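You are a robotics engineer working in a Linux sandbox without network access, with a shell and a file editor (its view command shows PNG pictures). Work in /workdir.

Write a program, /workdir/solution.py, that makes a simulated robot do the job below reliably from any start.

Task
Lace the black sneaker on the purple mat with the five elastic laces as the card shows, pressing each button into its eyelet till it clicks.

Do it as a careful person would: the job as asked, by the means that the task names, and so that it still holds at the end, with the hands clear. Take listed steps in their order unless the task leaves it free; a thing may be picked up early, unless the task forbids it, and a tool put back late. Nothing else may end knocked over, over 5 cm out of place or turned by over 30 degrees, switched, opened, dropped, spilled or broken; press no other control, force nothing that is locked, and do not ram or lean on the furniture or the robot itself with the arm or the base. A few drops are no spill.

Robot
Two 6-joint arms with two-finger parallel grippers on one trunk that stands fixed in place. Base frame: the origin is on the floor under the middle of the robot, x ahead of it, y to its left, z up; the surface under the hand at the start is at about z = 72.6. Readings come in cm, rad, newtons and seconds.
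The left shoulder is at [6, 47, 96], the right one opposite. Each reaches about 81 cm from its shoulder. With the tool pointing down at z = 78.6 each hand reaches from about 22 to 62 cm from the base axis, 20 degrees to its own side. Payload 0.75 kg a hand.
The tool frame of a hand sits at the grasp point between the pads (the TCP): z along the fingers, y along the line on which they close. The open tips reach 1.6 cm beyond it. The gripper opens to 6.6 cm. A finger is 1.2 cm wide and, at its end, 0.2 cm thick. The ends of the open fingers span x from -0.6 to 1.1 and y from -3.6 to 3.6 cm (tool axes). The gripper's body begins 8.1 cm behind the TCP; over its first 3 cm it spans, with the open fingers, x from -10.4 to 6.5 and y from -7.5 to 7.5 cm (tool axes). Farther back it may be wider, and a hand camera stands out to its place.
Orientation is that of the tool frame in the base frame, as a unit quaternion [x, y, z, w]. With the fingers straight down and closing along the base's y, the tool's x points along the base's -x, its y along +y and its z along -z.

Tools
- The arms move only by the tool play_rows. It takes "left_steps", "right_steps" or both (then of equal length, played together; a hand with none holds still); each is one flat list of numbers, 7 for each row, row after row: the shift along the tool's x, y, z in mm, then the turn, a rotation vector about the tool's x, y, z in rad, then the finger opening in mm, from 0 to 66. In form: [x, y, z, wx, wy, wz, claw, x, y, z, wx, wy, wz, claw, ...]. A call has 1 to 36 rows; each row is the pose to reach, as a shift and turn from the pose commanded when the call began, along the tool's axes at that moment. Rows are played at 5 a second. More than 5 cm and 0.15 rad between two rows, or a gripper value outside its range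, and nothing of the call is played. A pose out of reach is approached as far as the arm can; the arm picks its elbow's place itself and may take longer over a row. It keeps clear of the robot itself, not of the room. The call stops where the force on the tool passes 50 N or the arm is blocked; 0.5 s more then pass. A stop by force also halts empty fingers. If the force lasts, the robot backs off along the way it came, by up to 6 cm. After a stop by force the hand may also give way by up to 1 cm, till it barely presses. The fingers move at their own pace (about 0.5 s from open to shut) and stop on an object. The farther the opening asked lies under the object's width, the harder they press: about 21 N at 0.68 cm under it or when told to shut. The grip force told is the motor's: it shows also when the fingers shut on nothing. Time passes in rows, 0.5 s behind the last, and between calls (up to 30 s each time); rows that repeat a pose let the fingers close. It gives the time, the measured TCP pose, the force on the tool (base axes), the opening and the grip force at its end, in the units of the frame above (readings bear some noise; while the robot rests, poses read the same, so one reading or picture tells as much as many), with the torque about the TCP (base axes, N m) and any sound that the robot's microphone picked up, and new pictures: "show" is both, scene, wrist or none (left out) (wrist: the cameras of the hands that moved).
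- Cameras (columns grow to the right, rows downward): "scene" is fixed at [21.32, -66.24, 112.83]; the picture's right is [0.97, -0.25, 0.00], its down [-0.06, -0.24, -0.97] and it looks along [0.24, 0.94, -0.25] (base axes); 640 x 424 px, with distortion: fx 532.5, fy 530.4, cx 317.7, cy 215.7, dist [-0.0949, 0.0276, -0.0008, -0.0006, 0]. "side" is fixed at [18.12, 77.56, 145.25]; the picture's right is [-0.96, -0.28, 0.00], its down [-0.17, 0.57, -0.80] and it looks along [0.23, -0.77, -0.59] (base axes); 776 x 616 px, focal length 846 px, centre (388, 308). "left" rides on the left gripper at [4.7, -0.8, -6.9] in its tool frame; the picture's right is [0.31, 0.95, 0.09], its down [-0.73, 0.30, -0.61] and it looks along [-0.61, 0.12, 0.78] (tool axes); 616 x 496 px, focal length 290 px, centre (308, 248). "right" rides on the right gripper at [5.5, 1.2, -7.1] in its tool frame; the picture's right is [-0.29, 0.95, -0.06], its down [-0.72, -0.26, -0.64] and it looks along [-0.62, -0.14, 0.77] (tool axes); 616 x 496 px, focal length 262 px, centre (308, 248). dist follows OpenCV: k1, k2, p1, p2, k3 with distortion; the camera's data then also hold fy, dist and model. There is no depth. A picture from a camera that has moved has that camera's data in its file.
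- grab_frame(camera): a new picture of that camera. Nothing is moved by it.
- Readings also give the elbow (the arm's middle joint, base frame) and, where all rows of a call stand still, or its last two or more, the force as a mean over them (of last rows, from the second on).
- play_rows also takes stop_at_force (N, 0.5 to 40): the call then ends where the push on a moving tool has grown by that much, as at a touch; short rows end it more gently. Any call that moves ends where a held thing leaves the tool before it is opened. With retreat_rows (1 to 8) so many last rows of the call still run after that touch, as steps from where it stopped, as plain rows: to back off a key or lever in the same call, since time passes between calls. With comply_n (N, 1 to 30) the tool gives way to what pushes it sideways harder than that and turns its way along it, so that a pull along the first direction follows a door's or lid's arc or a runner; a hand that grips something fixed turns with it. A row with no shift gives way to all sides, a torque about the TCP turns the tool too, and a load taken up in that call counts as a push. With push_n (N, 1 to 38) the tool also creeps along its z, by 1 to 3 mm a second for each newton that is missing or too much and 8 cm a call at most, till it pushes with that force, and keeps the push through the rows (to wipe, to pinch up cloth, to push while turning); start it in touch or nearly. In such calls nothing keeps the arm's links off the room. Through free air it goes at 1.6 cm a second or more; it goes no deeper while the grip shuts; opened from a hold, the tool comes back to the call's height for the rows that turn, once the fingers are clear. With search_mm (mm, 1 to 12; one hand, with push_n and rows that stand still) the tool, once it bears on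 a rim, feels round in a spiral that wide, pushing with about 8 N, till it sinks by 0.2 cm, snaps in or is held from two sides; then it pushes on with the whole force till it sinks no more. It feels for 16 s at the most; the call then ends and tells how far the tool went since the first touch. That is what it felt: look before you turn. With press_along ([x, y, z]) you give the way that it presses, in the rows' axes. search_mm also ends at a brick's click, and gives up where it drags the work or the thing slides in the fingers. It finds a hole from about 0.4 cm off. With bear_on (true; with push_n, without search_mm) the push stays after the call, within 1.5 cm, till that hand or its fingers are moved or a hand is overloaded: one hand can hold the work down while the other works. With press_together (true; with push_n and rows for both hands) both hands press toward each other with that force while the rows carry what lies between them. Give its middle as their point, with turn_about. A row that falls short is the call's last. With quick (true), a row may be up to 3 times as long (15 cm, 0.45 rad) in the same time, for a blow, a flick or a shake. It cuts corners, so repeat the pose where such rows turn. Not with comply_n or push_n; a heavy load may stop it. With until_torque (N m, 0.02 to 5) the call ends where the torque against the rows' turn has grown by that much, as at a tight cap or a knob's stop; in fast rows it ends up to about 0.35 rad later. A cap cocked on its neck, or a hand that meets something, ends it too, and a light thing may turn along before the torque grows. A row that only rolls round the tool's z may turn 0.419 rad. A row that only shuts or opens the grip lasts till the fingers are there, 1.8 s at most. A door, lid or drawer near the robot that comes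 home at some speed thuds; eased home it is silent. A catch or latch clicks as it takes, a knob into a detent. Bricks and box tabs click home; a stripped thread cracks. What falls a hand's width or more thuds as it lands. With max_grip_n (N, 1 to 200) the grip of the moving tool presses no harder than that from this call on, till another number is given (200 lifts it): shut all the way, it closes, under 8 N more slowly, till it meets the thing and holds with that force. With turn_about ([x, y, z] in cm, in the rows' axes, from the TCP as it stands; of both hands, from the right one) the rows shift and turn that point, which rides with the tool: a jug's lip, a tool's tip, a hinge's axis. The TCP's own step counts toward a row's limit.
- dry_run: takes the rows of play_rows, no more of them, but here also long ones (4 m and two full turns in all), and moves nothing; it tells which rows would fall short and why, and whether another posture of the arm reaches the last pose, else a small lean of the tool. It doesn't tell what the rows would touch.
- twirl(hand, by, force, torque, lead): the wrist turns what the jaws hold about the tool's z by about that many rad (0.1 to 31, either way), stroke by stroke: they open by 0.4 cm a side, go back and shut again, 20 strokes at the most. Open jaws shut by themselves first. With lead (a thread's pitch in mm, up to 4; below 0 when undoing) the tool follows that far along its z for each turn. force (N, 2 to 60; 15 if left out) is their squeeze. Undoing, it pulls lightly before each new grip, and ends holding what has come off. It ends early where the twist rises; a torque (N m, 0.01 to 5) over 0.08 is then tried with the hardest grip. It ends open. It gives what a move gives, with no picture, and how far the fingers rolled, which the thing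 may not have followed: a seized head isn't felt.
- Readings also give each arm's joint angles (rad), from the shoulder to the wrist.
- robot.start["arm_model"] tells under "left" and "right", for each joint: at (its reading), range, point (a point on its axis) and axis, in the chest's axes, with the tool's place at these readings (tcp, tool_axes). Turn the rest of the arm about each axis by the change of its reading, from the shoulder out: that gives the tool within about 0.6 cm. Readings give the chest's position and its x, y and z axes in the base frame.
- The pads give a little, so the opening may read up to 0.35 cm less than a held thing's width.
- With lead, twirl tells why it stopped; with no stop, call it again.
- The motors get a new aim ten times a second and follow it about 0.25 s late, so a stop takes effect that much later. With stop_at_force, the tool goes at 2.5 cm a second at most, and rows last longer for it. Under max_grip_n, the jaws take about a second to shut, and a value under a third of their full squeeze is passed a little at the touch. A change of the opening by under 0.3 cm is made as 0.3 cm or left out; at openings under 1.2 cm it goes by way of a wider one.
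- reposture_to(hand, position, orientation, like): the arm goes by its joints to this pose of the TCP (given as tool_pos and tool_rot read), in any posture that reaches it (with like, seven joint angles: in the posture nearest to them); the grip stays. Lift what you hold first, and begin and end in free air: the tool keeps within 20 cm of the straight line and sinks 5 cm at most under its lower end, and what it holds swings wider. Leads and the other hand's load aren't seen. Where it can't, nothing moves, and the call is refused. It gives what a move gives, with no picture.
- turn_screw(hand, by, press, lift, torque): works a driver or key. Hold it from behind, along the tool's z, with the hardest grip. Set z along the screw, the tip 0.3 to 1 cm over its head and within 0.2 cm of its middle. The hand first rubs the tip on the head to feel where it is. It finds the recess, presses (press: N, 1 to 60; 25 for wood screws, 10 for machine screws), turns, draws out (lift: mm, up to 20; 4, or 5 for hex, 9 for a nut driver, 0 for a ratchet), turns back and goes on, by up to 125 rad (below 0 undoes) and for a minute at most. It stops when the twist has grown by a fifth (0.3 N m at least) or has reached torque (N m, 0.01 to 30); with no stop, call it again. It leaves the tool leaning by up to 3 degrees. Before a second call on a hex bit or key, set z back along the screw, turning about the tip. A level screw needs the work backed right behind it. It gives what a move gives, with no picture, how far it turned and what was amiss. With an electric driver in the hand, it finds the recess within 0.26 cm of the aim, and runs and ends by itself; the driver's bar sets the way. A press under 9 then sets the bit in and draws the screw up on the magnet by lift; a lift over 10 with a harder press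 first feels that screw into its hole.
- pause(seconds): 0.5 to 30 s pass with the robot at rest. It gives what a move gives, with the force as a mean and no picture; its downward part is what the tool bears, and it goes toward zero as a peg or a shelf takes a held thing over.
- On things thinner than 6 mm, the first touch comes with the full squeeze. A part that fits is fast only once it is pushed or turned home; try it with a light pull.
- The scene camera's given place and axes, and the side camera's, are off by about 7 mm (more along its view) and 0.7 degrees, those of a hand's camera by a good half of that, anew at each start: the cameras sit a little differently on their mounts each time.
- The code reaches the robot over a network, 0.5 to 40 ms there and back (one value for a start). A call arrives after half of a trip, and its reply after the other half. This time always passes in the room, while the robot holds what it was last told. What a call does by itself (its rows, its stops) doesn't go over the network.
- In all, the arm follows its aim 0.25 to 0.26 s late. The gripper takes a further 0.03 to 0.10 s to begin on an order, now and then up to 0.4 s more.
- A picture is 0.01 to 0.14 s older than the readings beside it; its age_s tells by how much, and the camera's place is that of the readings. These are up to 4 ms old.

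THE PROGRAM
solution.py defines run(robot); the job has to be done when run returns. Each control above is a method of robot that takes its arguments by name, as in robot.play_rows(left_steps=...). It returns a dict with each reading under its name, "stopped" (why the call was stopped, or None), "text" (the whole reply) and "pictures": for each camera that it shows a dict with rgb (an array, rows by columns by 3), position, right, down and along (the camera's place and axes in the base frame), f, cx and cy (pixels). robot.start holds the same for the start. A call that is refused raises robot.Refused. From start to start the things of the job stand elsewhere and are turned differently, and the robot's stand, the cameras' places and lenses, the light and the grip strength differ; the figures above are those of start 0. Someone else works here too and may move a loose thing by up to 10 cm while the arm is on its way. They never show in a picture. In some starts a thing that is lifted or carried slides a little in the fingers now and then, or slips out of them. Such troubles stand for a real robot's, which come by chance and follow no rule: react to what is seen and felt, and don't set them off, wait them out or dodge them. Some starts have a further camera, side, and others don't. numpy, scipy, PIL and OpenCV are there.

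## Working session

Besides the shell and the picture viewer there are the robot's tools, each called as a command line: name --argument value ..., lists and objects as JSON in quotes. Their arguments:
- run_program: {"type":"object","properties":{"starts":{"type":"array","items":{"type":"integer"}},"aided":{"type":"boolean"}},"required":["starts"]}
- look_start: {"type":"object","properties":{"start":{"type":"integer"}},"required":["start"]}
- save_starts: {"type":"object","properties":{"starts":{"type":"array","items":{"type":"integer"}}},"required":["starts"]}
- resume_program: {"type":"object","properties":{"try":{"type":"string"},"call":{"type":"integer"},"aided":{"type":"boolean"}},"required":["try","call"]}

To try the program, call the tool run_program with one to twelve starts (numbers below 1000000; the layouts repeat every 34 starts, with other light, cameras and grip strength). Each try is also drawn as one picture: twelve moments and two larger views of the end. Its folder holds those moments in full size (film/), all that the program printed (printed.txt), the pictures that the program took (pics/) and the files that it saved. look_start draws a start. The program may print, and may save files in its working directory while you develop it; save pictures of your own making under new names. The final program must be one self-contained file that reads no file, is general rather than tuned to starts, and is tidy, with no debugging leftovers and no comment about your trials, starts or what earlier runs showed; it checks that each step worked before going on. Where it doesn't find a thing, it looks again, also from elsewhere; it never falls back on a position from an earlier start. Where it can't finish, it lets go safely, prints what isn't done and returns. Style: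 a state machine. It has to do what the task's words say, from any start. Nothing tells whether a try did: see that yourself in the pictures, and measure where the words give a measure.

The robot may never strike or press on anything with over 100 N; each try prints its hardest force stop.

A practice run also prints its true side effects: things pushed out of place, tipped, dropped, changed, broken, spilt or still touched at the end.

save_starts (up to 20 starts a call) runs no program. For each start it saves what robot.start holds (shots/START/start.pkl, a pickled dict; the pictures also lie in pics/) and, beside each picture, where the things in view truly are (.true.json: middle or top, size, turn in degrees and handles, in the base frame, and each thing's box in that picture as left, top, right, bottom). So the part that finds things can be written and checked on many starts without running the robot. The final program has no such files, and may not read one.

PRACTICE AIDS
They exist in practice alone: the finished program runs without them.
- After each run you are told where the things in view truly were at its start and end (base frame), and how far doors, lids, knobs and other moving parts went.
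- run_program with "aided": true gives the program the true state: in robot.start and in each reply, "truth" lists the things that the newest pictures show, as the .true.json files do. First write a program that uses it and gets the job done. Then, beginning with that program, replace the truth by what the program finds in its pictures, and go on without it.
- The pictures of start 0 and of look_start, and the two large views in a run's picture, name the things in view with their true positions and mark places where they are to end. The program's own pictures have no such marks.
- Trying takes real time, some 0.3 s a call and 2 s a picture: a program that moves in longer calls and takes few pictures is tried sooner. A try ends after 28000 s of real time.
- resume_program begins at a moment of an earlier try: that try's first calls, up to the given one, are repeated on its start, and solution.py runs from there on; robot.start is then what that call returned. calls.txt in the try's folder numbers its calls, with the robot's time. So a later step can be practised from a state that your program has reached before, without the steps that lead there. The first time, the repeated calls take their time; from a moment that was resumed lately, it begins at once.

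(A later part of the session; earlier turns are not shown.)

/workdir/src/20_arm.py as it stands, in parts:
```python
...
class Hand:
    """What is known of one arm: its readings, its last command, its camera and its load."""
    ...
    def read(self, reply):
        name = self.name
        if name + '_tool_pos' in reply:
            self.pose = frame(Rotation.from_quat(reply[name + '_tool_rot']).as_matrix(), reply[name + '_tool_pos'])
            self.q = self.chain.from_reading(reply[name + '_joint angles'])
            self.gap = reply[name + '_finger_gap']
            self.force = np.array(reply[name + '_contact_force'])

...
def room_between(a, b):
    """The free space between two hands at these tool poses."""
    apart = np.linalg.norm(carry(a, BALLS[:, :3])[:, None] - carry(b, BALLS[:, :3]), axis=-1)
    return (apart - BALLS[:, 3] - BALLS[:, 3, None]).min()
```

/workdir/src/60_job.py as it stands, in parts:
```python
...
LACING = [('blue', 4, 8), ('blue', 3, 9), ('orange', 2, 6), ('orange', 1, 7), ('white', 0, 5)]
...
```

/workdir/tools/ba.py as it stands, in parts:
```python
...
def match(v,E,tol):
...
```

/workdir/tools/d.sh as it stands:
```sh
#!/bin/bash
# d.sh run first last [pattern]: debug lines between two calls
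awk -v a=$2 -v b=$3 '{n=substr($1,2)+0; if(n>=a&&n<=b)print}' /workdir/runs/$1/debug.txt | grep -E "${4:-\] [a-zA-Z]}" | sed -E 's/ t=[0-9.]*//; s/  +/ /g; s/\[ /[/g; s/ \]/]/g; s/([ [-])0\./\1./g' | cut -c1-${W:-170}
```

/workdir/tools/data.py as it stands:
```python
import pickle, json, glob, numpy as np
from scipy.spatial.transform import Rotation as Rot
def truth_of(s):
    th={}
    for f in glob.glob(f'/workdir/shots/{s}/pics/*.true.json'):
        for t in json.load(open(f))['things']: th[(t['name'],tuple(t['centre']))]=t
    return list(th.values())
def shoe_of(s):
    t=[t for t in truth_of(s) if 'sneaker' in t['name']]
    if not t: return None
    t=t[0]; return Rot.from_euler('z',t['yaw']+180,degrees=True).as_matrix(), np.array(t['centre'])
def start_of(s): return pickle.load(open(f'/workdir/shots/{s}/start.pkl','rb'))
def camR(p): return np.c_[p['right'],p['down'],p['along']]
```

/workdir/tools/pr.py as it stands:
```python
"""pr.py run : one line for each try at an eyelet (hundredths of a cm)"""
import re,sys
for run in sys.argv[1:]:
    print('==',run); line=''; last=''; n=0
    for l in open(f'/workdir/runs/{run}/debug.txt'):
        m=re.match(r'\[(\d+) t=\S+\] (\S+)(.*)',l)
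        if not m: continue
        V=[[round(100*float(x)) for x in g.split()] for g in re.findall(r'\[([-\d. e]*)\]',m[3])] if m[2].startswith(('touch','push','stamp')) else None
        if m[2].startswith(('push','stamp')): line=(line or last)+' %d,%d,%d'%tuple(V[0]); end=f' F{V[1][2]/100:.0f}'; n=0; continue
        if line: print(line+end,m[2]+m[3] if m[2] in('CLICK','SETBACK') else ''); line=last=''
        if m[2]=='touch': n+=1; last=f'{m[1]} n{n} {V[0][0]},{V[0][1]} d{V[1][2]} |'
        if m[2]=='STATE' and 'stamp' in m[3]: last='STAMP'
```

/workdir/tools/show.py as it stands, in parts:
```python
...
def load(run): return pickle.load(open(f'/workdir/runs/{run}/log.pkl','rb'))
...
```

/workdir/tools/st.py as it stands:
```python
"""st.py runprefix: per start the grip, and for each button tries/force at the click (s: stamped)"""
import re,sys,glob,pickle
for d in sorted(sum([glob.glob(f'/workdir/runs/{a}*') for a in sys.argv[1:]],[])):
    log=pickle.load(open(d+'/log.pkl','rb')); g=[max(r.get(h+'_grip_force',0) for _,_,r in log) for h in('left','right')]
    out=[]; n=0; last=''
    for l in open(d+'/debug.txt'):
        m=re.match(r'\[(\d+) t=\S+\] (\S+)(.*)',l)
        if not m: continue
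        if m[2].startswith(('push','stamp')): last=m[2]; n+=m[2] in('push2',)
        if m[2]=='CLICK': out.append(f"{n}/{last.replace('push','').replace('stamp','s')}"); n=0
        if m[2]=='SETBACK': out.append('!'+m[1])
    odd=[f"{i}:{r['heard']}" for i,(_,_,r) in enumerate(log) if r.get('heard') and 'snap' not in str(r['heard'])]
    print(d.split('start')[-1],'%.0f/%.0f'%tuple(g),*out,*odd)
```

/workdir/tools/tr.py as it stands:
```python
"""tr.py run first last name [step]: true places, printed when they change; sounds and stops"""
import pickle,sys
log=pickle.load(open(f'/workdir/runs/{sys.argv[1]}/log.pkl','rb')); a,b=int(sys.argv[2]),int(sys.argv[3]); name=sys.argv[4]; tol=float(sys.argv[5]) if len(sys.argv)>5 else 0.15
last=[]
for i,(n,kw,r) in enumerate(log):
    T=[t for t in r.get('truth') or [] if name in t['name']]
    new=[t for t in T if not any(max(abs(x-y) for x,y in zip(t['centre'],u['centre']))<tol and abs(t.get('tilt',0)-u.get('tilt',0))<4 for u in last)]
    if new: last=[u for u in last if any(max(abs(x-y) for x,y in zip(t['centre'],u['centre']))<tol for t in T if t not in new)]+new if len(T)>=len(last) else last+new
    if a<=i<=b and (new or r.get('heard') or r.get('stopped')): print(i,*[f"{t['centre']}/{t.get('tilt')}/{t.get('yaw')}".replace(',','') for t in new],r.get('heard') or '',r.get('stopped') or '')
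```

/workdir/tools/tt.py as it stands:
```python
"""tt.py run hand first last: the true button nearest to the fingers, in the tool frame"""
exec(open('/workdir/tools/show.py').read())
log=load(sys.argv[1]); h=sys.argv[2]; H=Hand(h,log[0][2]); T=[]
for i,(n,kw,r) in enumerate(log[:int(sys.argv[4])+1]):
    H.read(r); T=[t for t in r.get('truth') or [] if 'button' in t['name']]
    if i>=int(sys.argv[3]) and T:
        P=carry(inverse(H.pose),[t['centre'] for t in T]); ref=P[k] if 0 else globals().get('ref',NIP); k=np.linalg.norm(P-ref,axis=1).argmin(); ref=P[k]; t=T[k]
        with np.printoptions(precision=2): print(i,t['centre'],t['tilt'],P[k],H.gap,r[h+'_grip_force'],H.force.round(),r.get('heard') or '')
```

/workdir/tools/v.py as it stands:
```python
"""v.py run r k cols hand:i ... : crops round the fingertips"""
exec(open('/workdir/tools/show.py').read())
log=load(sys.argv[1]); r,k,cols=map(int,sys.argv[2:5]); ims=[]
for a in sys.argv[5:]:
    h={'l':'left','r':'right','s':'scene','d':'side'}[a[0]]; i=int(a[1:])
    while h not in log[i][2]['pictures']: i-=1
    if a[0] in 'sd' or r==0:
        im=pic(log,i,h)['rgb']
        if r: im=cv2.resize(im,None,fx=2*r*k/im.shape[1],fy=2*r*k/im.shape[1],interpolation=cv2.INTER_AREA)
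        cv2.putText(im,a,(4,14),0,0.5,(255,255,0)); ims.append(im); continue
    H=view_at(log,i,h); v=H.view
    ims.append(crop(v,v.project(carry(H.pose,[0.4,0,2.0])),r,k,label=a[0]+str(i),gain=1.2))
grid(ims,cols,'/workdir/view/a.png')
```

```bash
cd /workdir && W=190 tools/d.sh 029_start103 112 180 '\] [a-zA-Z]|standing'; python3 tools/tt.py 029_start103 right 118 160
```

```text
[112] push34 [-.01 -.07 .31] [-7.2 -13.5 28.3] .252 .488
[113] lift 1 -.017 [10.3 9.8 -11.]
[114] lift 2.5 -.056 [8.7 7.6 -13.7]
[115] lift 4 -.036 [4.9 3.8 -14.1]
[116] lift 5 -.065 [8.2 7.1 -15.4]
[116] STATE stamp
[119] standing .889
[119] over [.07 .25 -.82] [.05 -.1 -.84]
[120] standing .932
[120] over [.02 .06 -1.13] [.05 -.09 -.83]
[121] standing .889
[121] over [-.06 -.21 -.42] [.02 -.1 -.82]
[122] standing .878
[122] over [-.05 -.11 -.63] [.01 -.09 -.82]
[123] standing .897
[123] over [-.16 -.16 -.52] [.04 -.1 -.81]
[124] standing .917
[124] over [-.03 -.18 -.47] [.04 -.12 -.81]
[125] standing .897
[125] over [.25 -.24 -.37] [. -.1 -.83]
[126] standing .844
[127] standing .875
[128] standing .893
[128] stamp2 [-.07 -.05 -.13] [-7.2 -8.3 5.5] [.1 -.28 -.01] ([40.6, -8.6, 81.2], 31)
[129] standing .857
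[129] stamp4 [-.06 -. -.14] [-9.3 -10.3 10.2] [.06 -.23 .05] ([40.6, -8.6, 81.2], 31)
[130] standing .893
[130] stamp8 [-.1 .03 -.12] [-7.2 -12.6 14.5] [.08 -.25 .04] ([40.6, -8.6, 81.2], 31)
[131] standing .818
[131] stamp14 [.21 -.34 -.05] [-11. -15.4 14.7] [.08 -.28 .15] ([40.8, -8.5, 81.2], 31)
[132] standing .818
[132] stamp20 [.18 -.42 -.04] [-15.7 -19.3 24.2] [.13 -.28 .17] ([40.8, -8.4, 81.2], 31)
[133] standing .864
[133] stamp24 [.13 -.53 -.01] [-11.2 -16.9 24.] [.17 -.22 .15] ([41.0, -8.2, 81.2], 31)
[134] standing .818
[134] stamp28 [.06 -.62 .02] [-12.1 -20.1 25.5] [.22 -.23 .12] ([41.1, -8.1, 81.2], 31)
[135] standing .75
[135] stamp30 [.09 -.67 .03] [-14.4 -19.9 25.4] [.13 -.24 .14] ([41.3, -7.9, 81.2], 31)
[136] standing .72
[136] stamp32 [.14 -.64 .02] [-9.7 -15.9 27.] [.11 -.34 .1] ([41.4, -7.7, 81.2], 31)
[137] standing .654
[137] stamp34 [.12 -.66 .03] [-14. -22.4 31.1] [.13 -.34 .13] ([41.5, -7.6, 81.2], 31)
[138] SETBACK a move was stopped (stopped in row 7 (right hand): the force on the tool passed its limit at 50 N (the readings are from after the stop); the commanded pose is now the measured
[138] STATE recover
[138] STATE stamp
[139] standing .867
[139] over [-.54 1.17 -2.71] [.3 .08 -.68]
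[140] standing .933
[140] over [-.51 .91 -2.37] [.28 .1 -.69]
[141] standing .933
[141] over [-.37 .35 -1.09] [.31 .09 -.7]
[142] standing .895
[142] over [-.07 -.08 -.47] [.34 .09 -.69]
[143] standing .914
[144] standing .818
[145] standing .906
[145] stamp2 [.44 .05 -.2] [-4.5 -5.1 4.5] [-.13 -.11 -.06] ([41.7, -7.4, 81.2], 31)
[146] standing .903
[146] stamp4 [.26 .11 -.13] [-8.7 -6.6 5.7] [.04 -.37 -.03] ([41.7, -7.4, 81.2], 31)
[147] standing .892
[147] stamp8 [-.16 -.46 -.05] [-8.3 -9.9 8.3] [.05 -.32 -.] ([41.7, -7.4, 81.2], 31)
[148] standing .118
[148] stamp14 [-.16 -.46 -.05] [-3.7 -3.5 5.6] [.57 -1.19 .81] ([41.7, -7.3, 81.2], 31)
[148] SETBACK the button does not click
[148] STATE recover
[148] STATE stamp
[149] standing .636
[149] over [-1.01 .08 -1.95] [1. .42 -.32]
[150] standing .343
[150] over [-.09 -.16 -1.13] [1. .42 -.32]
[151] standing .4
[151] over [.02 -.13 -.55] [1. .42 -.32]
[152] standing .423
[152] over [.47 -.25 -.42] [.51 .69 -.48]
[153] standing .441
[153] over [.37 -.05 -.36] [.14 .74 -.56]
[154] standing .114
[154] over [-.09 -.05 -.46] [.14 .74 -.56]
[155] standing .152
[156] standing .136
[157] standing .159
[157] stamp2 [.14 .74 .04] [-6.5 -4.1 5.4] [.08 -.18 .14] ([41.7, -7.3, 81.2], 31)
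[158] standing .267
[158] stamp4 [.14 .74 .04] [-7.5 -6.5 3.5] [.09 -1.03 .56] ([41.7, -7.3, 81.2], 31)
[158] SETBACK the button does not click
[158] STATE recover
[158] STATE stamp
[159] standing .209
[159] over [-.02 -.01 -1.07] [. . -.7]
[160] standing .119
[160] over [-.03 -.03 -1.07] [. . -.7]
[161] standing .093
[161] over [-.02 -.02 -.4] [. . -.7]
[162] standing .067
[163] standing .103
[163] stamp2 [. . -.1] [-6.3 -4.7 4.2] [.1 -.17 .05] ([42.8, -7.8, 81.4], 72)
[164] standing .233
[164] stamp4 [. . -.1] [-6.3 -4.2 5.2] [.4 -.53 .4] ([41.7, -7.3, 81.2], 31)
[164] SETBACK the button does not click
[164] STATE recover
[164] STATE stamp
[165] standing .22
[165] over [.14 -.07 -1.11] [. . -.7]
[166] standing .167
[166] over [.17 -.12 -1.07] [. . -.7]
[167] standing .116
[167] over [-.09 .08 -.53] [. . -.7]
[168] standing .116
[169] standing .089
[170] standing .194
[170] stamp2 [. . -.1] [-8. -6.9 3.7] [.19 -.3 .23] ([42.8, -7.8, 81.4], 72)
[171] standing .259
[171] stamp4 [. . -.1] [-8.6 -6. 5.] [.44 -.76 .65] ([41.7, -7.3, 81.2], 31)
[171] SETBACK the button does not click
[171] STATE recover
[171] STATE stamp
[172] standing .256
[172] over [-.02 .03 -1.] [. . -.7]
[173] standing .326
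[173] over [-.01 .03 -1.01] [. . -.7]
[174] standing .256
[174] over [. -.21 -.56] [. . -.7]
[175] standing .214
[175] over [.03 -.04 -.4] [. . -.7]
[176] standing .163
[177] standing .15
[177] stamp2 [. . -.1] [-6.4 -6.2 5.3] [.08 -.21 .12] ([42.8, -7.7, 81.3], 54)
[178] standing .351
[178] stamp4 [. . -.1] [-7.1 -5.3 5.4] [.27 -.54 .58] ([41.7, -7.3, 81.2], 31)
[178] SETBACK the button does not click
[178] STATE give_up
118 [40.6, -8.6, 81.2] 32 [0.86 0.12 1.35] 2.04 0.0 [ 4.  3. -4.] 
119 [40.6, -8.6, 81.2] 32 [ 1.58 -0.17  3.18] 2.04 0.1 [ 7.  7. -8.] 
120 [40.6, -8.6, 81.2] 32 [1.6  0.01 3.5 ] 0.27 0.0 [ 7.  8. -7.] 
121 [40.6, -8.6, 81.2] 32 [1.32 0.31 2.87] 0.27 0.0 [-7. -7.  3.] 
122 [40.6, -8.6, 81.2] 32 [1.44 0.24 3.02] 0.27 0.0 [ 1.  1. -6.] 
123 [40.6, -8.6, 81.2] 32 [1.44 0.32 2.94] 0.27 0.0 [-4. -5.  4.] 
124 [40.6, -8.6, 81.2] 32 [1.29 0.29 2.91] 0.27 0.0 [-2. -3.  1.] 
125 [40.6, -8.6, 81.2] 32 [1.09 0.2  2.87] 0.27 0.0 [-2. -3. -4.] 
126 [40.6, -8.6, 81.2] 32 [1.29 0.09 2.71] 0.27 0.1 [-7. -5.  3.] 
127 [40.6, -8.6, 81.2] 32 [1.34 0.12 2.54] 0.27 0.1 [-7. -7.  3.] 
128 [40.6, -8.6, 81.2] 31 [1.14 0.25 2.35] 0.25 0.1 [-7. -8.  6.] 
129 [40.6, -8.6, 81.2] 31 [1.24 0.23 2.31] 0.25 0.1 [ -9. -10.  10.] 
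130 [40.6, -8.6, 81.2] 31 [1.27 0.23 2.28] 0.27 0.7 [ -7. -13.  14.] 
131 [40.8, -8.5, 81.2] 31 [0.73 0.34 2.19] 0.29 0.3 [-11. -15.  15.] 
132 [40.8, -8.4, 81.2] 31 [0.76 0.45 2.14] 0.32 1.1 [-16. -19.  24.] 
133 [41.0, -8.2, 81.2] 31 [0.68 0.47 2.16] 0.32 1.9 [-11. -17.  24.] 
134 [41.1, -8.1, 81.2] 31 [0.71 0.53 2.1 ] 0.34 1.8 [-12. -20.  26.] 
135 [41.3, -7.9, 81.2] 31 [0.65 0.59 2.11] 0.32 2.0 [-14. -20.  25.] 
136 [41.4, -7.7, 81.2] 31 [0.65 0.58 2.07] 0.34 2.3 [-10. -16.  27.] 
137 [41.5, -7.6, 81.2] 31 [0.66 0.59 2.01] 0.36 2.6 [-14. -22.  31.] 
138 [41.7, -7.4, 81.2] 31 [-0.63  1.38  1.53] 0.5 0.1 [ 5.  4. -5.] 
139 [43.4, -7.8, 81.9] 40 [ 1.42 -1.89  4.33] 0.5 0.0 [ 7.  5. -7.] 
140 [43.4, -7.8, 81.9] 40 [ 1.15 -1.71  4.03] 0.5 0.1 [-7. -5.  3.] 
141 [43.4, -7.8, 81.9] 40 [ 0.26 -1.33  3.04] 0.5 0.1 [-5. -7.  6.] 
142 [43.4, -7.8, 81.9] 40 [-0.48 -1.1   2.59] 0.5 0.0 [-4. -3.  4.] 
143 [43.4, -7.8, 81.9] 40 [-0.57 -1.15  2.51] 0.5 0.0 [-6. -6.  4.] 
144 [43.4, -7.8, 81.9] 40 [-0.58 -1.12  2.37] 0.5 0.0 [-8. -8.  4.] 
145 [43.4, -7.8, 81.9] 40 [-0.64 -1.04  2.32] 0.5 0.0 [-4. -5.  4.] 
146 [43.4, -7.8, 81.9] 40 [-0.75 -0.87  2.25] 0.53 0.3 [-9. -7.  6.] 
147 [43.6, -8.0, 81.7] 54 [-0.68 -0.53  2.24] 0.53 0.9 [ -8. -10.   8.] 
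148 [43.0, -7.6, 82.1] 53 [-1.58  0.73  1.43] 0.5 0.0 [-4. -4.  6.] 
149 [43.0, -7.6, 82.1] 53 [ 0.62 -1.01  3.28] 0.5 0.1 [ 8.  7. -7.] 
150 [41.7, -7.3, 81.2] 31 [ 0.96 -0.87  3.04] 0.5 0.2 [-0.  1.  4.] 
151 [41.7, -7.3, 81.2] 31 [ 0.69 -0.91  2.44] 0.5 0.0 [-7. -7.  4.] 
152 [41.7, -7.3, 81.2] 31 [ 0.82 -1.01  2.38] 0.5 0.1 [-8. -7.  3.] 
153 [41.7, -7.3, 81.2] 31 [ 1.37 -0.99  2.29] 0.5 0.0 [-7. -7.  5.] 
154 [41.7, -7.3, 81.2] 31 [ 1.76 -0.82  2.33] 0.5 0.1 [-6. -4.  1.] 
155 [41.7, -7.3, 81.2] 31 [ 1.7  -0.81  2.19] 0.5 0.1 [-5. -5.  5.] 
156 [41.7, -7.3, 81.2] 31 [ 1.63 -0.7   1.99] 0.5 0.0 [-8. -6.  3.] 
157 [41.7, -7.3, 81.2] 31 [ 1.37 -0.74  1.83] 0.5 0.1 [-6. -4.  5.] 
158 [41.7, -7.3, 81.2] 31 [0.88 0.03 1.6 ] 0.5 0.1 [-8. -6.  4.] 
159 [42.8, -7.8, 81.4] 72 [ 0.8  -0.9   3.12] 0.5 0.1 [ 8.  7. -7.] 
160 [42.8, -7.8, 81.4] 72 [ 0.8  -0.89  3.13] 0.5 0.0 [ 5.  6. -4.] 
```

```bash
cd /workdir && python3 tools/v.py 029_start103 80 2 4 r112 r116 r119 r125 r128 r130 r131 r133 r135 r137 r139 r147 && python3 tools/tr.py 029_start103 95 150 button 0.1; W=190 tools/d.sh 029_start103 80 112
```

```text
95 [41.3 -3.6 81.3]/26/-53.0 [43.3 -3.7 81.7]/32/-42.0  
96 [41.3 -3.5 81.3]/26/-53.0 [43.3 -3.6 81.7]/32/-42.0  
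99 [41.3 -3.6 81.3]/26/-53.0 [42.5 -9.1 84.1]/52/42.0  
100 [42.3 -10.6 83.3]/44/63.0 [43.3 -3.7 81.7]/32/-42.0  
101 [42.1 -9.8 82.6]/42/62.0 [43.3 -3.6 81.7]/32/-42.0  
102 [42.2 -9.5 82.4]/41/62.0 [43.3 -3.7 81.7]/32/-42.0  
103 [42.5 -9.3 82.2]/41/62.0  
104 [42.5 -9.2 82.1]/41/62.0  
105 [42.7 -9.2 82.0]/41/62.0 [43.3 -3.6 81.7]/32/-42.0  
107 [42.6 -9.1 81.9]/41/61.0  
109 [42.7 -9.0 81.9]/41/61.0  
110 [42.7 -9.0 81.8]/41/60.0  
111 [41.3 -3.5 81.3]/24/-54.0  
113 [41.3 -3.6 81.3]/24/-54.0  
114 [42.6 -9.0 81.8]/41/59.0 [43.3 -3.7 81.7]/33/-42.0  
115 [41.3 -3.7 81.3]/24/-55.0 [40.7 -8.6 81.2]/32/-17.0  
116 [42.5 -9.2 81.8]/41/59.0 [40.6 -8.6 81.2]/32/-17.0  
117 [42.5 -9.2 81.9]/41/59.0  
128 [42.4 -9.2 81.9]/40/58.0  
129 [42.5 -9.2 81.9]/38/59.0  
131 [41.3 -3.6 81.3]/24/-54.0 [42.5 -9.0 81.7]/54/57.0 [43.3 -3.6 81.7]/33/-42.0 [40.8 -8.5 81.2]/31/-16.0  
132 [41.4 -3.5 81.3]/24/-54.0 [42.6 -9.0 81.7]/56/56.0 [43.4 -3.5 81.7]/33/-42.0  
133 [41.5 -3.3 81.3]/24/-53.0 [42.8 -8.8 81.7]/58/55.0 [43.5 -3.3 81.7]/33/-41.0 [41.0 -8.2 81.2]/31/-16.0  
134 [41.6 -3.1 81.3]/24/-53.0 [42.9 -8.7 81.6]/60/54.0 [43.6 -3.2 81.7]/33/-41.0 [41.1 -8.1 81.2]/31/-15.0  
135 [41.7 -3.0 81.3]/24/-52.0 [43.1 -8.5 81.6]/63/52.0 [43.7 -3.0 81.7]/33/-40.0 [41.3 -7.9 81.2]/31/-14.0  
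136 [41.8 -2.7 81.3]/24/-52.0 [43.2 -8.3 81.6]/64/52.0 [43.8 -2.7 81.7]/33/-40.0 [41.4 -7.7 81.2]/31/-14.0  
137 [41.9 -2.6 81.3]/24/-52.0 [43.3 -8.2 81.6]/65/50.0 [43.9 -2.6 81.7]/33/-40.0 [41.5 -7.6 81.2]/31/-14.0  
138 [42.0 -2.4 81.3]/24/-51.0 [43.5 -8.0 81.7]/61/54.0 [44.0 -2.4 81.7]/33/-39.0 [41.7 -7.4 81.2]/31/-13.0  stopped in row 7 (right hand): the force on the tool passed its limit at 50 N (the readings are from after the stop); the commanded pose is now the measured one
139 [43.4 -7.8 81.9]/40/62.0  
147 [43.6 -8.0 81.7]/54/60.0  
148 [43.0 -7.6 82.1]/53/72.0 [44.0 -2.3 81.7]/33/-38.0 [41.7 -7.3 81.2]/31/-13.0  
[82] touch [-.05 .] [.29 -.16 -.35] [. .]
[83] touch [-.22 .08] [.03 -.04 -.25] [. .]
[84] touch [-.08 -.1] [.11 -.19 -.19] [. .]
[85] touch [-.07 -.11] [.12 -.2 -.2] [. .]
[86] touch [.1 .14] [.29 .05 -.19] [. .]
[87] touch [.08 .16] [.28 .07 -.21] [. .]
[88] touch [-.04 .03] [.18 -.07 -.22] [. .]
[89] push2 [.02 . -.09] [-2.8 5.2 2.9] .203 .447
[90] push6 [. .03 .19] [-4.8 11. 5.2] .203 .486
[91] push10 [-.04 .02 .25] [-5.9 13.4 10.2] .227 .484
[92] push14 [-.08 .05 .39] [-6. 15.4 15.2] .203 .47
[93] push18 [-.09 .03 .47] [-6.6 15.4 19.7] .227 .483
[94] push22 [-.04 .06 .79] [-4. 11.8 18.3] .203 .511
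[94] CLICK 3 0
[94] STATE let_go
[98] STATE turn_in
[99] follow right [-1.01 .13 -.4 -.02 .02 .01] [2, 3, 7, 8, 9] [] 1.88 2.446
[100] follow right [-.35 .54 .19 -.03 .04 .01] [7, 8, 9] [] .788 2.11
[100] STATE press
[103] touch [-.06 .04] [.08 -.02 -.2] [. .]
[104] push2 [.08 -.16 -.1] [-8.3 -7.6 5.3] .252 .51
[105] push6 [-.08 -.12 .08] [-4.7 -7.2 8.] .252 .468
[106] push10 [-.04 -.13 .1] [-8.4 -10.8 12.3] .228 .483
[107] push14 [-.04 -.06 .19] [-8.4 -12.2 16.1] .252 .492
[108] push18 [-.03 -.07 .19] [-7.5 -9.8 15.9] .275 .511
[109] push22 [. -.05 .24] [-6.5 -9.2 20.3] .252 .513
[110] push26 [-. -.08 .27] [-10.1 -11.4 23.9] .252 .508
[111] push30 [-.03 -.1 .26] [-8.4 -12.5 25.7] .275 .52
[112] push34 [-.01 -.07 .31] [-7.2 -13.5 28.3] .252 .488
```

View /workdir/view/a.png

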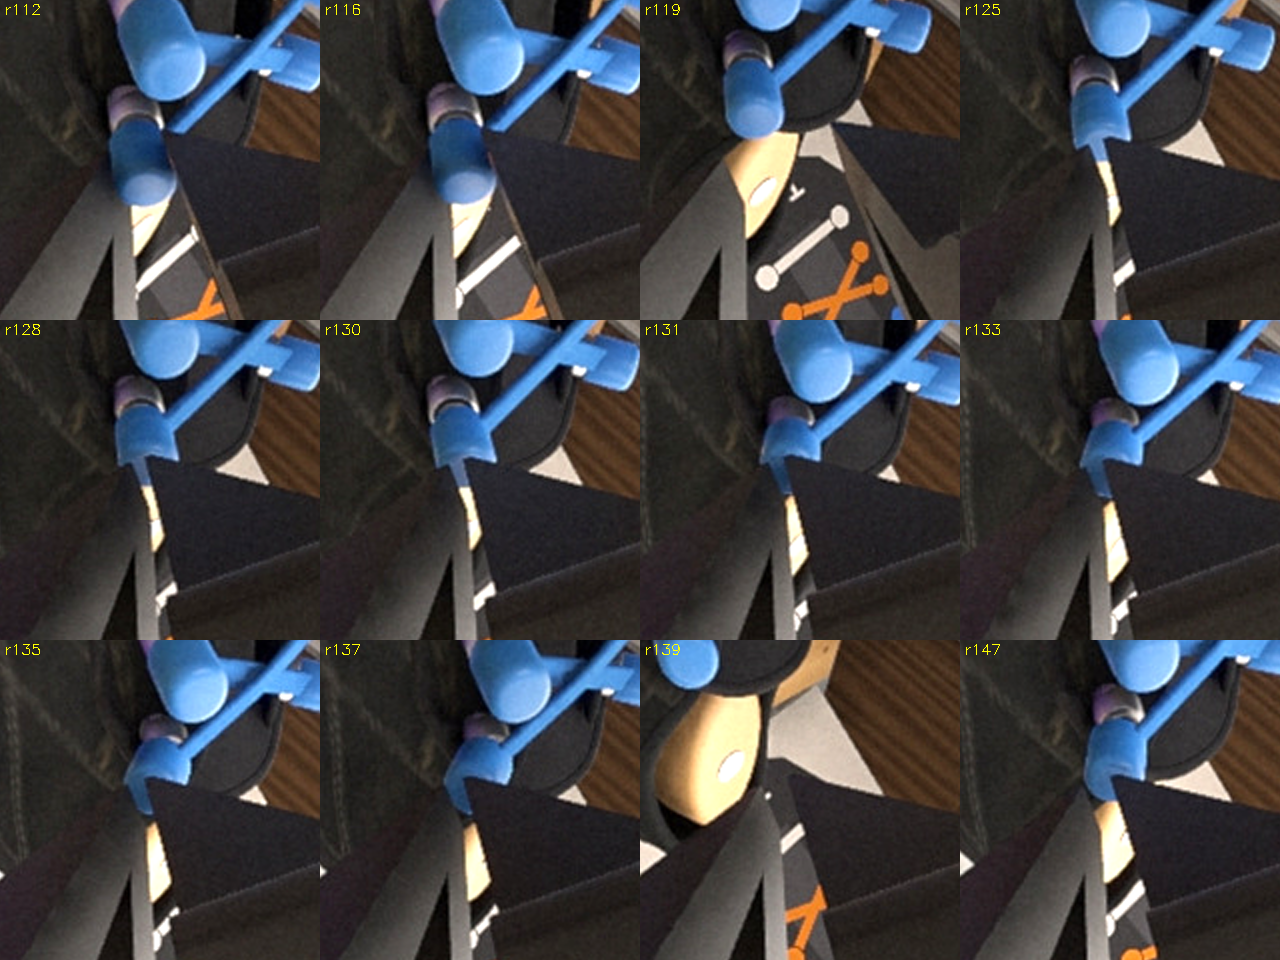

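```bash
cd /workdir && python3 tools/st.py 026 029
```

```text
68 29/29 1/14 1/14 1/14 1/34 1/22 1/18 2/18 1/22 1/18 1/14
69 34/34 !145 !163 !307 !317 !346
71 23/23 1/10 1/14 1/10 2/18 1/10 1/10 1/10 1/14 1/6 1/10
73 34/34 1/14 1/14 1/10 1/22 !102 !116 !130 !144 !276
74 27/27 1/18 3/18 1/14 1/18 1/14 1/14 1/22 1/18 3/18 1/14
76 26/26 1/22 2/18 1/18 1/22 1/s24 1/18 1/18 1/22 1/18 2/14
78 24/24 1/22 2/22 1/18 2/26 1/18 1/18 1/18 2/22 2/26 !318 2/s24
80 24/24 1/10 1/14 1/14 2/14 !116 !130 !213 !227 !240
81 34/34 1/30 1/22 1/26 !138 2/s24 1/34 1/26 1/30 1/22 1/26 1/26
82 34/34 1/18 3/30 1/26 2/30 1/30 1/30 1/18 1/30 1/26 1/22
83 34/34 1/26 1/s14 1/18 2/18 1/18 1/22 1/18 1/10 1/14 2/14
84 23/23 1/14 2/22 1/14 5/18 1/14 1/10 1/10 1/14 3/s14 1/14
103 34/34 1/26 1/26 1/22 !138 !148 !158 !164 !171 !178
107 23/23 1/10 1/10 1/10 1/14 1/10 1/10 1/10 1/10 1/10 1/10
114 32/32 1/14 1/18 1/14 2/s14 1/14 1/s14 1/14 1/18 1/18 2/s24
85 26/26 !6 1/14 1/14 1/14 1/18 1/14 1/14 1/14 1/14 1/14 1/14
86 29/29 2/18 1/18 1/14 2/18 1/14 1/22 1/14 1/18 1/30 1/14
87 24/24 !15 !21 1/22 1/22 1/18 1/22 2/22 1/18 2/s8 1/22 1/26 1/26
88 34/34 1/30 1/30 1/22 3/s20 1/26 1/30 1/30 1/26 2/22 1/26
89 34/34 2/22 1/s28 1/14 1/26 1/22 1/18 1/34 1/22 1/18 1/14
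90 28/28 1/22 1/22 2/26 2/30 1/34 2/22 1/22 1/22 2/14 1/22
91 34/34 1/34 1/22 1/s20 2/18 1/18 1/22 1/18 1/18 1/22 1/26
92 29/29 1/26 1/22 1/22 !144 3/s14 1/18 1/22 1/18 1/22 1/22 1/22
93 34/34 1/18 1/14 1/18 2/14 1/14 1/14 1/22 1/22 1/18 1/18
```

```bash
cd /workdir && for d in runs/026_* runs/029_*; do python3 tools/pr.py $(basename $d) | awk '/^==/{print; next} {if(f)print} /CLICK 3/{f=1} /CLICK 9/{f=0}' | cut -c1-170 | head -6; done
```

```text
== 026_start68
96 n3 9,-10 d-15 | 11,1,-5 0,-11,12 0,-13,16 3,-10,21 1,-5,28 1,-7,30 -2,-11,35 1,-9,38 2,-11,53 F26 
137 n2 -3,-5 d-26 | 5,-4,-8 5,5,10 1,3,17 -1,-1,29 -3,3,31 -4,3,67 F19 CLICK 2 0
156 n5 13,-2 d-13 | 8,5,2 11,2,10 3,2,19 8,-2,47 6,3,60 F21 CLICK 6 0
191 n4 7,9 d-24 | 22,-1,-5 23,-5,1 F10 
197 n1 -5,-3 d-16 | -4,17,-2 0,7,15 -5,5,25 -4,4,32 -1,6,63 F17 CLICK 1 1
== 026_start69
== 026_start71
91 n5 7,1 d-21 | 26,12,1 17,7,4 19,7,4 19,7,4 F19 
104 n4 2,-8 d-10 | 16,-9,9 10,-3,27 7,-5,39 7,-4,58 15,-5,75 F16 CLICK 9 1
== 026_start73
85 n3 2,-10 d-14 | 3,-16,3 1,-7,13 -10,-4,27 -10,-4,35 0,-5,49 -3,-7,76 F17 CLICK 9 0
== 026_start74
109 n5 10,2 d-13 | 14,-11,5 6,-12,30 0,-8,45 2,-9,54 1,-7,76 F17 CLICK 9 0
== 026_start76
105 n1 2,5 d-16 | 17,-19,4 9,-16,16 5,-8,27 5,-10,36 6,-7,49 9,-10,64 F16 CLICK 9 0
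== 026_start78
102 n2 6,0 d-16 | 1,-24,5 -2,-22,10 F11 
110 n2 2,11 d-14 | 1,8,5 5,-2,29 7,-6,36 2,-5,49 0,-1,52 -2,0,62 2,-5,74 F20 CLICK 9 1
== 026_start80
92 n7 4,8 d-16 | 8,-9,-1 5,-11,11 -1,-16,15 -5,-13,20 F14 
101 n1 12,8 d-23 | 17,-5,4 0,-10,21 2,-6,36 15,-12,64 F12 CLICK 9 1
== 026_start81
106 n6 19,5 d-6 | 21,-33,14 F5 
113 n2 3,14 d-14 | 15,16,10 16,-3,32 18,-5,42 19,-6,43 20,-7,47 20,-7,48 19,-6,53 18,-3,58 20,-2,59 F29 
STAMP 16,-10,-9 13,-8,-10 F8 SETBACK the button does not click
STAMP 21,-7,-17 14,-7,-12 14,-10,-11 9,-22,-9 10,-24,-7 19,-27,-2 F21 CLICK 9 stamp
== 026_start82
115 n4 -6,5 d-24 | 24,-11,8 14,-14,16 16,-15,15 6,-22,21 F16 
125 n3 13,16 d-12 | 13,4,1 10,-5,15 1,-8,23 2,-8,31 2,-5,37 2,-6,43 4,-9,46 5,-5,70 F22 CLICK 9 1
== 026_start83
122 n5 4,-9 d-19 | 12,-10,5 8,-10,3 9,-11,3 8,-9,5 F19 
133 n3 -2,-3 d-21 | -14,4,2 -8,0,17 -7,-3,24 -11,-4,45 -7,-3,61 F16 CLICK 9 1
== 026_start84
105 n2 11,-7 d-24 | 27,14,-4 F5 
113 n4 -9,-18 d-20 | 20,16,2 6,10,14 2,12,17 -2,13,21 F17 
122 n1 -9,-16 d-21 | 4,-14,1 0,-19,10 -2,-17,15 -23,-14,24 F15 
132 n1 -9,-8 d-24 | 16,-15,-4 -1,-7,16 -5,-9,18 -14,-4,21 F14 
143 n3 2,0 d-19 | 20,1,0 -6,-10,18 -18,1,25 -18,-1,40 -14,-3,65 F12 CLICK 9 4
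== 029_start103
103 n1 -6,4 d-20 | 8,-16,-10 -8,-12,8 -4,-13,10 -4,-6,19 -3,-7,19 0,-5,24 0,-8,27 -3,-10,26 -1,-7,31 F28 
STAMP -7,-5,-13 -6,0,-14 -10,3,-12 21,-34,-5 18,-42,-4 13,-53,-1 6,-62,2 9,-67,3 14,-64,2 12,-66,3 F31 SETBACK a move was stopped (stopped in row 7 (right hand): the forc
STAMP 44,5,-20 26,11,-13 -16,-46,-5 -16,-46,-5 F6 SETBACK the button does not click
STAMP 14,74,4 14,74,4 F4 SETBACK the button does not click
STAMP 0,0,-10 0,0,-10 F5 SETBACK the button does not click
== 029_start107
88 n3 11,-3 d-13 | 3,-23,6 2,-5,23 0,-4,48 -3,-2,70 F13 CLICK 9 0
== 029_start114
99 n5 -6,9 d-22 | 0,-29,4 -12,-11,15 -14,-9,18 -8,-9,24 F11 
108 n2 4,3 d-22 | 11,-6,-1 -7,-13,18 -9,-4,26 -7,-5,47 -9,-4,56 -2,-8,81 F21 
STAMP 31,-11,-25 6,-11,-27 -16,-22,-20 6,-31,-7 F14 CLICK 9 stamp
== 029_start85
98 n1 -2,6 d-19 | 2,-11,-1 1,-10,23 0,-8,37 11,-13,65 16,-16,84 F14 CLICK 9 0
== 029_start86
 18,-9,-7 3,-11,24 4,-14,24 0,-12,28 1,-12,27 -1,-13,29 -5,-13,30 -4,-16,28 -5,-15,29 F29 
118 n3 9,10 d-8 | 10,-9,7 2,-3,26 4,-4,37 6,-6,54 2,-2,69 F19 CLICK 9 1
== 029_start87
115 n5 7,-10 d-7 | 0,-5,-2 7,-4,14 5,-6,22 4,-4,26 6,-1,53 1,-2,63 F20 CLICK 9 0
== 029_start88
116 n1 4,6 d-23 | 17,-26,4 F3 
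124 n3 2,11 d-11 | 4,-16,3 -4,-14,13 -4,-14,12 -6,-16,11 F16 
132 n1 -13,21 d-22 | -6,2,1 -9,-2,19 -14,-2,24 -12,-4,27 -13,-7,30 -13,-5,35 -10,-6,40 -11,-5,41 10,-16,78 F28 
STAMP -9,-20,-11 -4,-17,-11 -8,-14,-12 -1,-22,-10 15,-27,-7 F19 CLICK 9 stamp
== 029_start89
128 n1 1,2 d-14 | 5,-19,2 2,-10,16 -3,-8,22 1,-7,26 0,-8,30 1,-6,49 2,-7,61 F20 CLICK 9 0
== 029_start90
115 n5 -3,12 d-27 | 10,-13,7 7,-12,17 7,-9,20 7,-8,19 F17 
124 n1 0,3 d-19 | 9,-21,6 -1,-17,16 -6,-4,25 -5,-1,34 -7,0,37 -8,-2,43 -11,0,57 -11,-2,70 F21 CLICK 9 1
== 029_start91
118 n5 5,-9 d-16 | 4,18,-5 -3,15,-1 -6,17,1 0,17,-1 F19 
127 n1 1,-5 d-26 | -6,-16,7 0,-11,16 4,-9,26 -1,-5,53 1,-6,67 F18 CLICK 9 1
== 029_start92
97 n3 1,-6 d-12 | 14,-4,1 7,-8,10 7,-8,12 1,-5,17 F17 
108 n3 7,-4 d-16 | 16,1,-3 12,-4,-1 14,-4,-1 12,-4,2 F18 
119 n3 -10,-4 d-14 | -4,-6,-6 -1,-10,6 -14,-5,17 -9,-6,19 -9,-6,22 -10,-7,27 -9,-6,35 0,-9,44 -1,-9,58 F24 
STAMP 8,-18,-28 -14,-12,-14 -13,-13,-11 F13 SETBACK the button does not click
STAMP 1,-14,-15 2,-14,-14 -7,-14,-11 8,-22,-8 F15 CLICK 9 stamp
== 029_start93
95 n6 10,-6 d-12 | 3,-11,3 23,-8,30 F6 
104 n2 6,2 d-11 | 7,-3,9 16,-7,31 14,-6,45 15,-7,64 F13 CLICK 9 0
```

```bash
cd /workdir && cat tools/show.py tools/lib.py; cat > tools/t_room.py <<'E'
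exec(open('/workdir/tools/show.py').read())
import glob,re
J={k:[] for k in range(10)}
for d in sorted(glob.glob('/workdir/runs/026_*')+glob.glob('/workdir/runs/029_*')):
    run=d.split('/')[-1]; log=load(run); at={}; cur=[]; touch=None
    for l in open(d+'/debug.txt'):
        m=re.match(r'\[(\d+) t=\S+\] (\S+)(.*)',l)
        if not m: continue
        V=[[float(x) for x in g.split()] for g in re.findall(r'\[([-\d. e]*)\]',m[3])] if m[2].startswith(('touch','push')) else None
        if m[2]=='touch': touch=V[0]
        if m[2]=='push2' and touch: cur.append(np.r_[V[0][:2],np.array(V[0][:2])-touch]); touch=None
        if m[2]=='CLICK':
            k=int(m[3].split()[0]); at[k]=int(m[1]); J[k]+=cur[:1]; cur=[]
    out=[]
    for c,a,b in LACING:
        if a in at and b in at:
            L=Hand('left',log[0][2]); L.read(log[at[a]][2]); R=Hand('right',log[0][2]); R.read(log[at[b]][2])
            out.append(room_between(L.pose,R.pose))
    print(run,np.round(out,1))
for k in J: print(k,np.mean(J[k],axis=0).round(2),np.std(J[k],axis=0).round(2))
E
python3 tools/t_room.py
```

```text
exec(open('/workdir/tools/lib.py').read())
from plot import grid
def load(run): return pickle.load(open(f'/workdir/runs/{run}/log.pkl','rb'))
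def pic(log,i,h):
    p=dict(log[i][2]['pictures'][h])
    if p['rgb'].ndim<3: p['rgb']=np.ascontiguousarray(cv2.imdecode(p['rgb'],1)[...,::-1])
    return p
def view_at(log,i,h,fix=None):
    H=Hand(h,log[0][2])
    for j in range(i+1): H.read(log[j][2])
    if fix is not None: H.camera_fix=fix
    H.view=View(pic(log,i,h),H); return H
def fixof(run,h): return pickle.loads(pickle.load(open(f'/workdir/runs/{run}/states.pkl','rb'))[-1][2])[3][h=='right']['camera_fix']
def camfix(log,h,idx=(0,1,2)): return find_camera_fix([view_at(log,i,h).view for i in idx])[0]
def crop(view,centre,r,k,bodies=(),label='',gain=1.0):
    c=np.round(centre).astype(int)
    M=np.array([[k,0,(r-c[0]+0.5)*k-0.5],[0,k,(r-c[1]+0.5)*k-0.5]],float)
    im=cv2.warpAffine(np.clip(view.rgb*float(gain),0,255).astype(np.uint8),M,(2*r*k,2*r*k),flags=cv2.INTER_CUBIC)
    for pts,col in bodies:
        uv=view.project(pts)*k+M[:,2]
        cv2.polylines(im,[np.round(cv2.convexHull(uv.astype(np.float32))*16).astype(np.int32)],True,col,1,cv2.LINE_AA,4)
    cv2.putText(im,label,(4,14),0,0.5,(255,255,0)); return im
def trace(log,h):
    """per call: (i, q, q_cmd, tau, pose, cmd)"""
    H=Hand(h,log[0][2]); cmd=H.pose; out=[]
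    for i,(name,kw,rep) in enumerate(log):
        if not i: continue
        if h+'_steps' in kw and name=='play_rows':
            r=np.array(kw[h+'_steps'][-7:]); cmd=cmd@frame(spin(r[3:6]),r[:3]/10)
        if name=='reposture_to' and kw['hand']==h: cmd=frame(Rotation.from_quat(kw['orientation']).as_matrix(),kw['position'])
        if h+'_tool_pos' not in rep: continue
        H.read(rep); P=H.chain.postures(cmd)
        qc=min(P,key=lambda q:abs(q-H.q).sum()) if P else H.q*np.nan; J=H.chain.jacobian(H.q)
        out.append((i,H.q,qc,J[:3].T@H.force/100+J[3:].T@np.array(rep[h+'_wrist_torque']),H.pose,cmd))
    return out
def snap(run,call):
    S=[s for s in pickle.load(open(f'/workdir/runs/{run}/states.pkl','rb')) if s[0]<=call][-1]; _,job,rig,hands=pickle.loads(S[2]); return job,dict(zip(('left','right'),hands))
import sys,time,os,re; sys.path.insert(0,'/workdir/tools')
from data import *
exec(''.join(open(f).read() for f in sorted(glob.glob('/workdir/src/[1-9]*.py'))))
np.set_printoptions(precision=3,suppress=True,linewidth=170)
note=lambda *a:None
026_start68 [ 0.7  4.9 -1.5 -0.9 -3.4]
026_start69 []
026_start71 [ 4.9  5.3 -0.7  0.5 -2.7]
026_start73 [1.2 3.3]
026_start74 [ 4.3  3.8 -1.8 -0.7 -3.9]
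026_start76 [ 1.4  3.4 -0.9 -2.3 -4.4]
026_start78 [ 5.4  5.5 -1.8 -2.3 -3.7]
026_start80 [1.1 3.3]
026_start81 [ 4.6  5.1 -2.3 -1.  -4.3]
026_start82 [ 1.   2.5 -2.3 -3.9 -4.5]
026_start83 [ 4.6  3.9 -2.9 -3.5 -3.6]
026_start84 [ 5.1  5.  -3.9 -1.9 -3.1]
029_start103 [-0.8]
029_start107 [ 1.4  3.2 -2.5 -2.5 -4.1]
029_start114 [ 1.   4.3 -2.7 -2.9 -4.5]
029_start85 [-0.7  3.1 -3.8 -1.7 -4. ]
029_start86 [ 0.8  5.3 -1.6 -0.7 -4.2]
029_start87 [ 5.5  6.4  0.2  1.3 -0.3]
029_start88 [ 1.3  5.1 -2.1 -0.3 -3.5]
029_start89 [5.9 5.9 1.3 2.4 0.5]
029_start90 [ 1.2  3.3 -2.5 -2.8 -4.5]
029_start91 [ 2.   6.5 -1.3 -1.9 -4.2]
029_start92 [ 2.2  6.2 -1.5 -0.9 -3.1]
029_start93 [ 2.7  5.  -1.9 -3.  -3.9]
0 [0.07 0.01 0.05 0.  ] [0.08 0.1  0.11 0.12]
1 [ 0.11 -0.02  0.07 -0.02] [0.06 0.07 0.06 0.08]
2 [ 0.04 -0.03  0.02 -0.04] [0.06 0.07 0.06 0.11]
3 [ 0.01 -0.01 -0.02 -0.01] [0.08 0.08 0.07 0.11]
4 [ 0.03 -0.01  0.01 -0.02] [0.08 0.08 0.09 0.1 ]
5 [0.04 0.01 0.03 0.02] [0.08 0.06 0.1  0.09]
6 [ 0.05 -0.03  0.03 -0.03] [0.07 0.1  0.09 0.13]
7 [0.04 0.   0.01 0.02] [0.1  0.06 0.1  0.08]
8 [ 0.06 -0.01  0.03  0.  ] [0.08 0.13 0.06 0.14]
9 [ 0.11 -0.11  0.06 -0.11] [0.08 0.13 0.09 0.18]
```

```bash
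cd /workdir && tools/d.sh 029_start85 0 40 | cut -c1-150 | head -50; python3 - <<'E'
import pickle,glob,numpy as np
for d in sorted(glob.glob('/workdir/runs/026_*')+glob.glob('/workdir/runs/029_*')):
    log=pickle.load(open(d+'/log.pkl','rb')); last={}; out=[]
    for i,(n,kw,r) in enumerate(log):
        names=[t['name'] for t in r.get('truth') or []]
        for t in r.get('truth') or []:
            if names.count(t['name'])>1 or 'button' in t['name'] or 'lace' in t['name'] and 'block' not in t['name']: continue
            c=np.array(t.get('centre') or t.get('top'))
            if t['name'] in last and np.linalg.norm(c-last[t['name']])>1.0: out.append((i,t['name'],(c-last[t['name']]).round(1).tolist()))
            last[t['name']]=c
    print(d[-8:],out[:5])
print(list(last))
E
```

```text
[0] STATE calibrate
[1] camera left [.12 -.21 -.17] .854
[1] camera right [.04 -.04 -.64] .985
[1] STATE survey
[3] shoe [42.44 2.51 79.05] [0, 5, 6, 7, 8, 9] 1.607
[4] STATE choose
[4] STATE locate_block
[5] block .867 ['orange', 'blue', 'white', 'orange', 'blue'] [36.31 18.43 75.61] [.9 .89 .6 .88 .63 .82 .83 .88 .63 .69]
[5] STATE pick
[6] find block [-1.3 -.59 .2] [-.53 -2.37 -7.95] [. . .11 .09 .16 .08 .07 .16 .88 .]
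[6] SETBACK the block is not where it was
[6] STATE recover
[12] STATE choose
[12] STATE locate_block
[13] block .873 ['orange', 'blue', 'white', 'orange', 'blue'] [36.34 18.41 75.53] [.86 .94 .6 .82 .63 .76 .84 .94 .68 .62]
[13] STATE pick
[14] find block [-1.71 -2.33 1.01] [-1.09 -2.58 3.01] [.83 . .84 .86 .75 .74 .93 1. .83 .]
[16] pick 1.3 [-.65 . -1.22]
[17] pick .4 [-.25 .12 -.23]
[18] pick 0 [-.14 .24 -.03]
[19] pick 0 [-.08 .28 .08]
[20] pick 0 [-.07 .16 -.2]
[21] grasped left .97 [.47 -. 1.47] [. 21.41 .]
[22] STATE offer
[24] STATE catch
[25] hang [.5 -.1 -1.45] [.84 .58 2.78] [.91 .96]
[26] hang [-.03 .1 .1] [.49 .08 1.46] [.94 .8]
[27] hang [-.03 .14 .12] [.16 .04 .92] [.94 .9]
[28] hang [-.03 .08 .13] [-.11 -.04 .07] [.98 .91]
[29] grasped right .97 [.33 -. 1.28] [. 20.9 .]
[31] STATE carry
[32] identify left 4 [.49 -1.68 .81 .01 -.05 -.07] [0, 1, 2, 3, 4, 5, 6, 7, 8, 9] [] 5.4 4.287
[32] identify right 4 [.23 -.26 .14 -.01 . -.01] [0, 1, 2, 3, 4, 5, 6, 7, 8, 9] [] 5.412 3.766
[33] follow left [-.36 . -.19 -.01 -. -.01] [0, 1, 2, 3, 4, 6, 7, 8, 9] [] 4.904 5.524
[33] follow right [-.01 -.06 .07 . -.01 -.] [1, 2, 3, 4, 5, 6, 7, 8, 9] [] 4.948 4.345
[34] follow left [-.39 .02 -.12 . -.01 -.] [0, 1, 2, 3, 4, 9] [] 2.923 3.539
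[34] follow right [-.04 -.02 -. -. -.01 -.] [2, 3, 4, 6, 7, 8, 9] [] 3.766 3.663
[34] carry [-4. -2. 9.] [-.91 .5 1.6 .39 .55 -2.01] [.78 .67 1.3 .49 .72 .39] 2.58
[34] STATE press
[37] touch [-.13 .16] [.05 -.01 -.25] [. .]
[38] touch [.03 .11] [.17 -.03 -.2] [. .]
[39] touch [.04 -.16] [.16 -.27 -.16] [. .]
[40] touch [.05 -.18] [.15 -.28 -.14] [. .]
_start68 []
_start69 []
_start71 []
_start73 []
_start74 []
_start76 []
_start78 []
_start80 []
_start81 []
_start82 []
_start83 []
_start84 []
start103 []
start107 []
start114 []
_start85 []
_start86 []
_start87 []
_start88 []
_start89 []
_start90 []
_start91 []
_start92 []
_start93 []
['lasted sneaker', 'lace block', 'yellow duster']
```

```bash
cd /workdir && tools/d.sh 029_start87 10 30 | cut -c1-150; grep -n "STATE regrip" runs/029_start88/debug.txt runs/029_start85/debug.txt
```

```text
[10] pick 0 [.07 -.05 -.11]
[11] grasped left .95 [.35 -. 1.33] [. 20.84 .]
[12] STATE offer
[14] STATE catch
[15] hang [-2.09 .53 -.33] [.37 -1.9 4.35] [.36 .46]
[15] SETBACK the hanging button is not in sight
[15] STATE recover
[19] STATE offer
[20] STATE catch
[21] hang [-2.04 .58 -.59] [.38 -1.86 4.43] [.36 .46]
[21] SETBACK the hanging button is not in sight
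[21] STATE recover
[25] STATE offer
[26] STATE catch
[27] hang [3.1 -2.8 -.55] [4.41 2.75 2.85] [.6 .67]
[28] hang [-.21 -.28 .04] [.47 -.21 1.87] [1. .98]
[29] hang [-.1 .2 .13] [.19 .04 .9] [1. .98]
[30] hang [-.05 .02 -.01] [-.05 -.13 .04] [.98 .96]
runs/029_start88/debug.txt:36:[25 t=69.5] STATE regrip
runs/029_start88/debug.txt:406:[232 t=468.5] STATE regrip
runs/029_start85/debug.txt:370:[219 t=491.7] STATE regrip
```

```bash
cd /workdir && python3 tools/v.py 029_start87 0 1 2 r15 r27 && cp view/a.png view/b.png && python3 tools/v.py 029_start85 0 1 2 l6 l14 && python3 -c "
import cv2,numpy as np
cv2.imwrite('/workdir/view/a.png',np.vstack([cv2.imread('/workdir/view/b.png'),cv2.imread('/workdir/view/a.png')]))"; grep -h -m1 "hang" runs/026_*/debug.txt runs/029_*/debug.txt | cut -d']' -f2 | tr '\n' ' '; echo;  grep -h -m1 "find block" runs/026_*/debug.txt runs/029_*/debug.txt | cut -d']' -f2 | tr '\n' ' '
```

```text
 hang [ 1.38 -2.18 -0.74  hang [-1.95  2.36 -2.    hang [ 1.86 -1.95 -0.8   hang [-0.78  0.24 -1.78  hang [-0.05  0.62 -1.97  hang [-1.58 -0.05 -0.93  hang [ 1.97 -1.05 -0.17  hang [-1.56  1.28 -1.62  hang [-0.61  0.56 -1.13  hang [-1.92  0.44 -1.3   hang [-1.98  2.22 -1.12  hang [ 1.14 -0.32 -0.77  hang [-1.93  2.34 -2.27  hang [-0.84  0.29 -2.05  hang [-1.56  1.19 -1.76  hang [ 0.5  -0.1  -1.45  hang [ 1.46 -1.31 -0.26  hang [-2.09  0.53 -0.33  hang [ 2.35 -1.82 -0.62  hang [ 2.65 -3.41  0.06  hang [-2.07  1.11 -1.53  hang [ 1.18 -1.1  -1.44  hang [ 1.03 -1.77 -0.11  hang [-0.9   0.52 -1.28 
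 find block [-0.07 -0.12  0.23  find block [-1.17 -0.14  0.06  find block [-0.33  0.13  0.28  find block [-0.84  0.53 -0.21  find block [-0.25  1.38 -1.25  find block [1.22 0.16 0.04  find block [-0.32 -0.53  0.47  find block [-0.3   0.53  0.15  find block [-0.36  0.08  0.1   find block [ 0.1   0.73 -0.33  find block [ 0.27 -1.12  0.91  find block [-0.5  -1.14  0.74  find block [-1.19 -0.05  0.12  find block [0.16 0.88 0.27  find block [0.13 0.82 0.16  find block [-1.3  -0.59  0.2   find block [-0.14 -0.06  0.35  find block [-0.02  1.07 -0.64  find block [-1.51 -1.83  0.74  find block [ 0.11 -1.01  0.6   find block [ 0.    1.14 -0.68  find block [ 0.18  2.49 -1.25  find block [ 0.72  0.88 -0.4   find block [ 1.03  0.64 -0.16 
```

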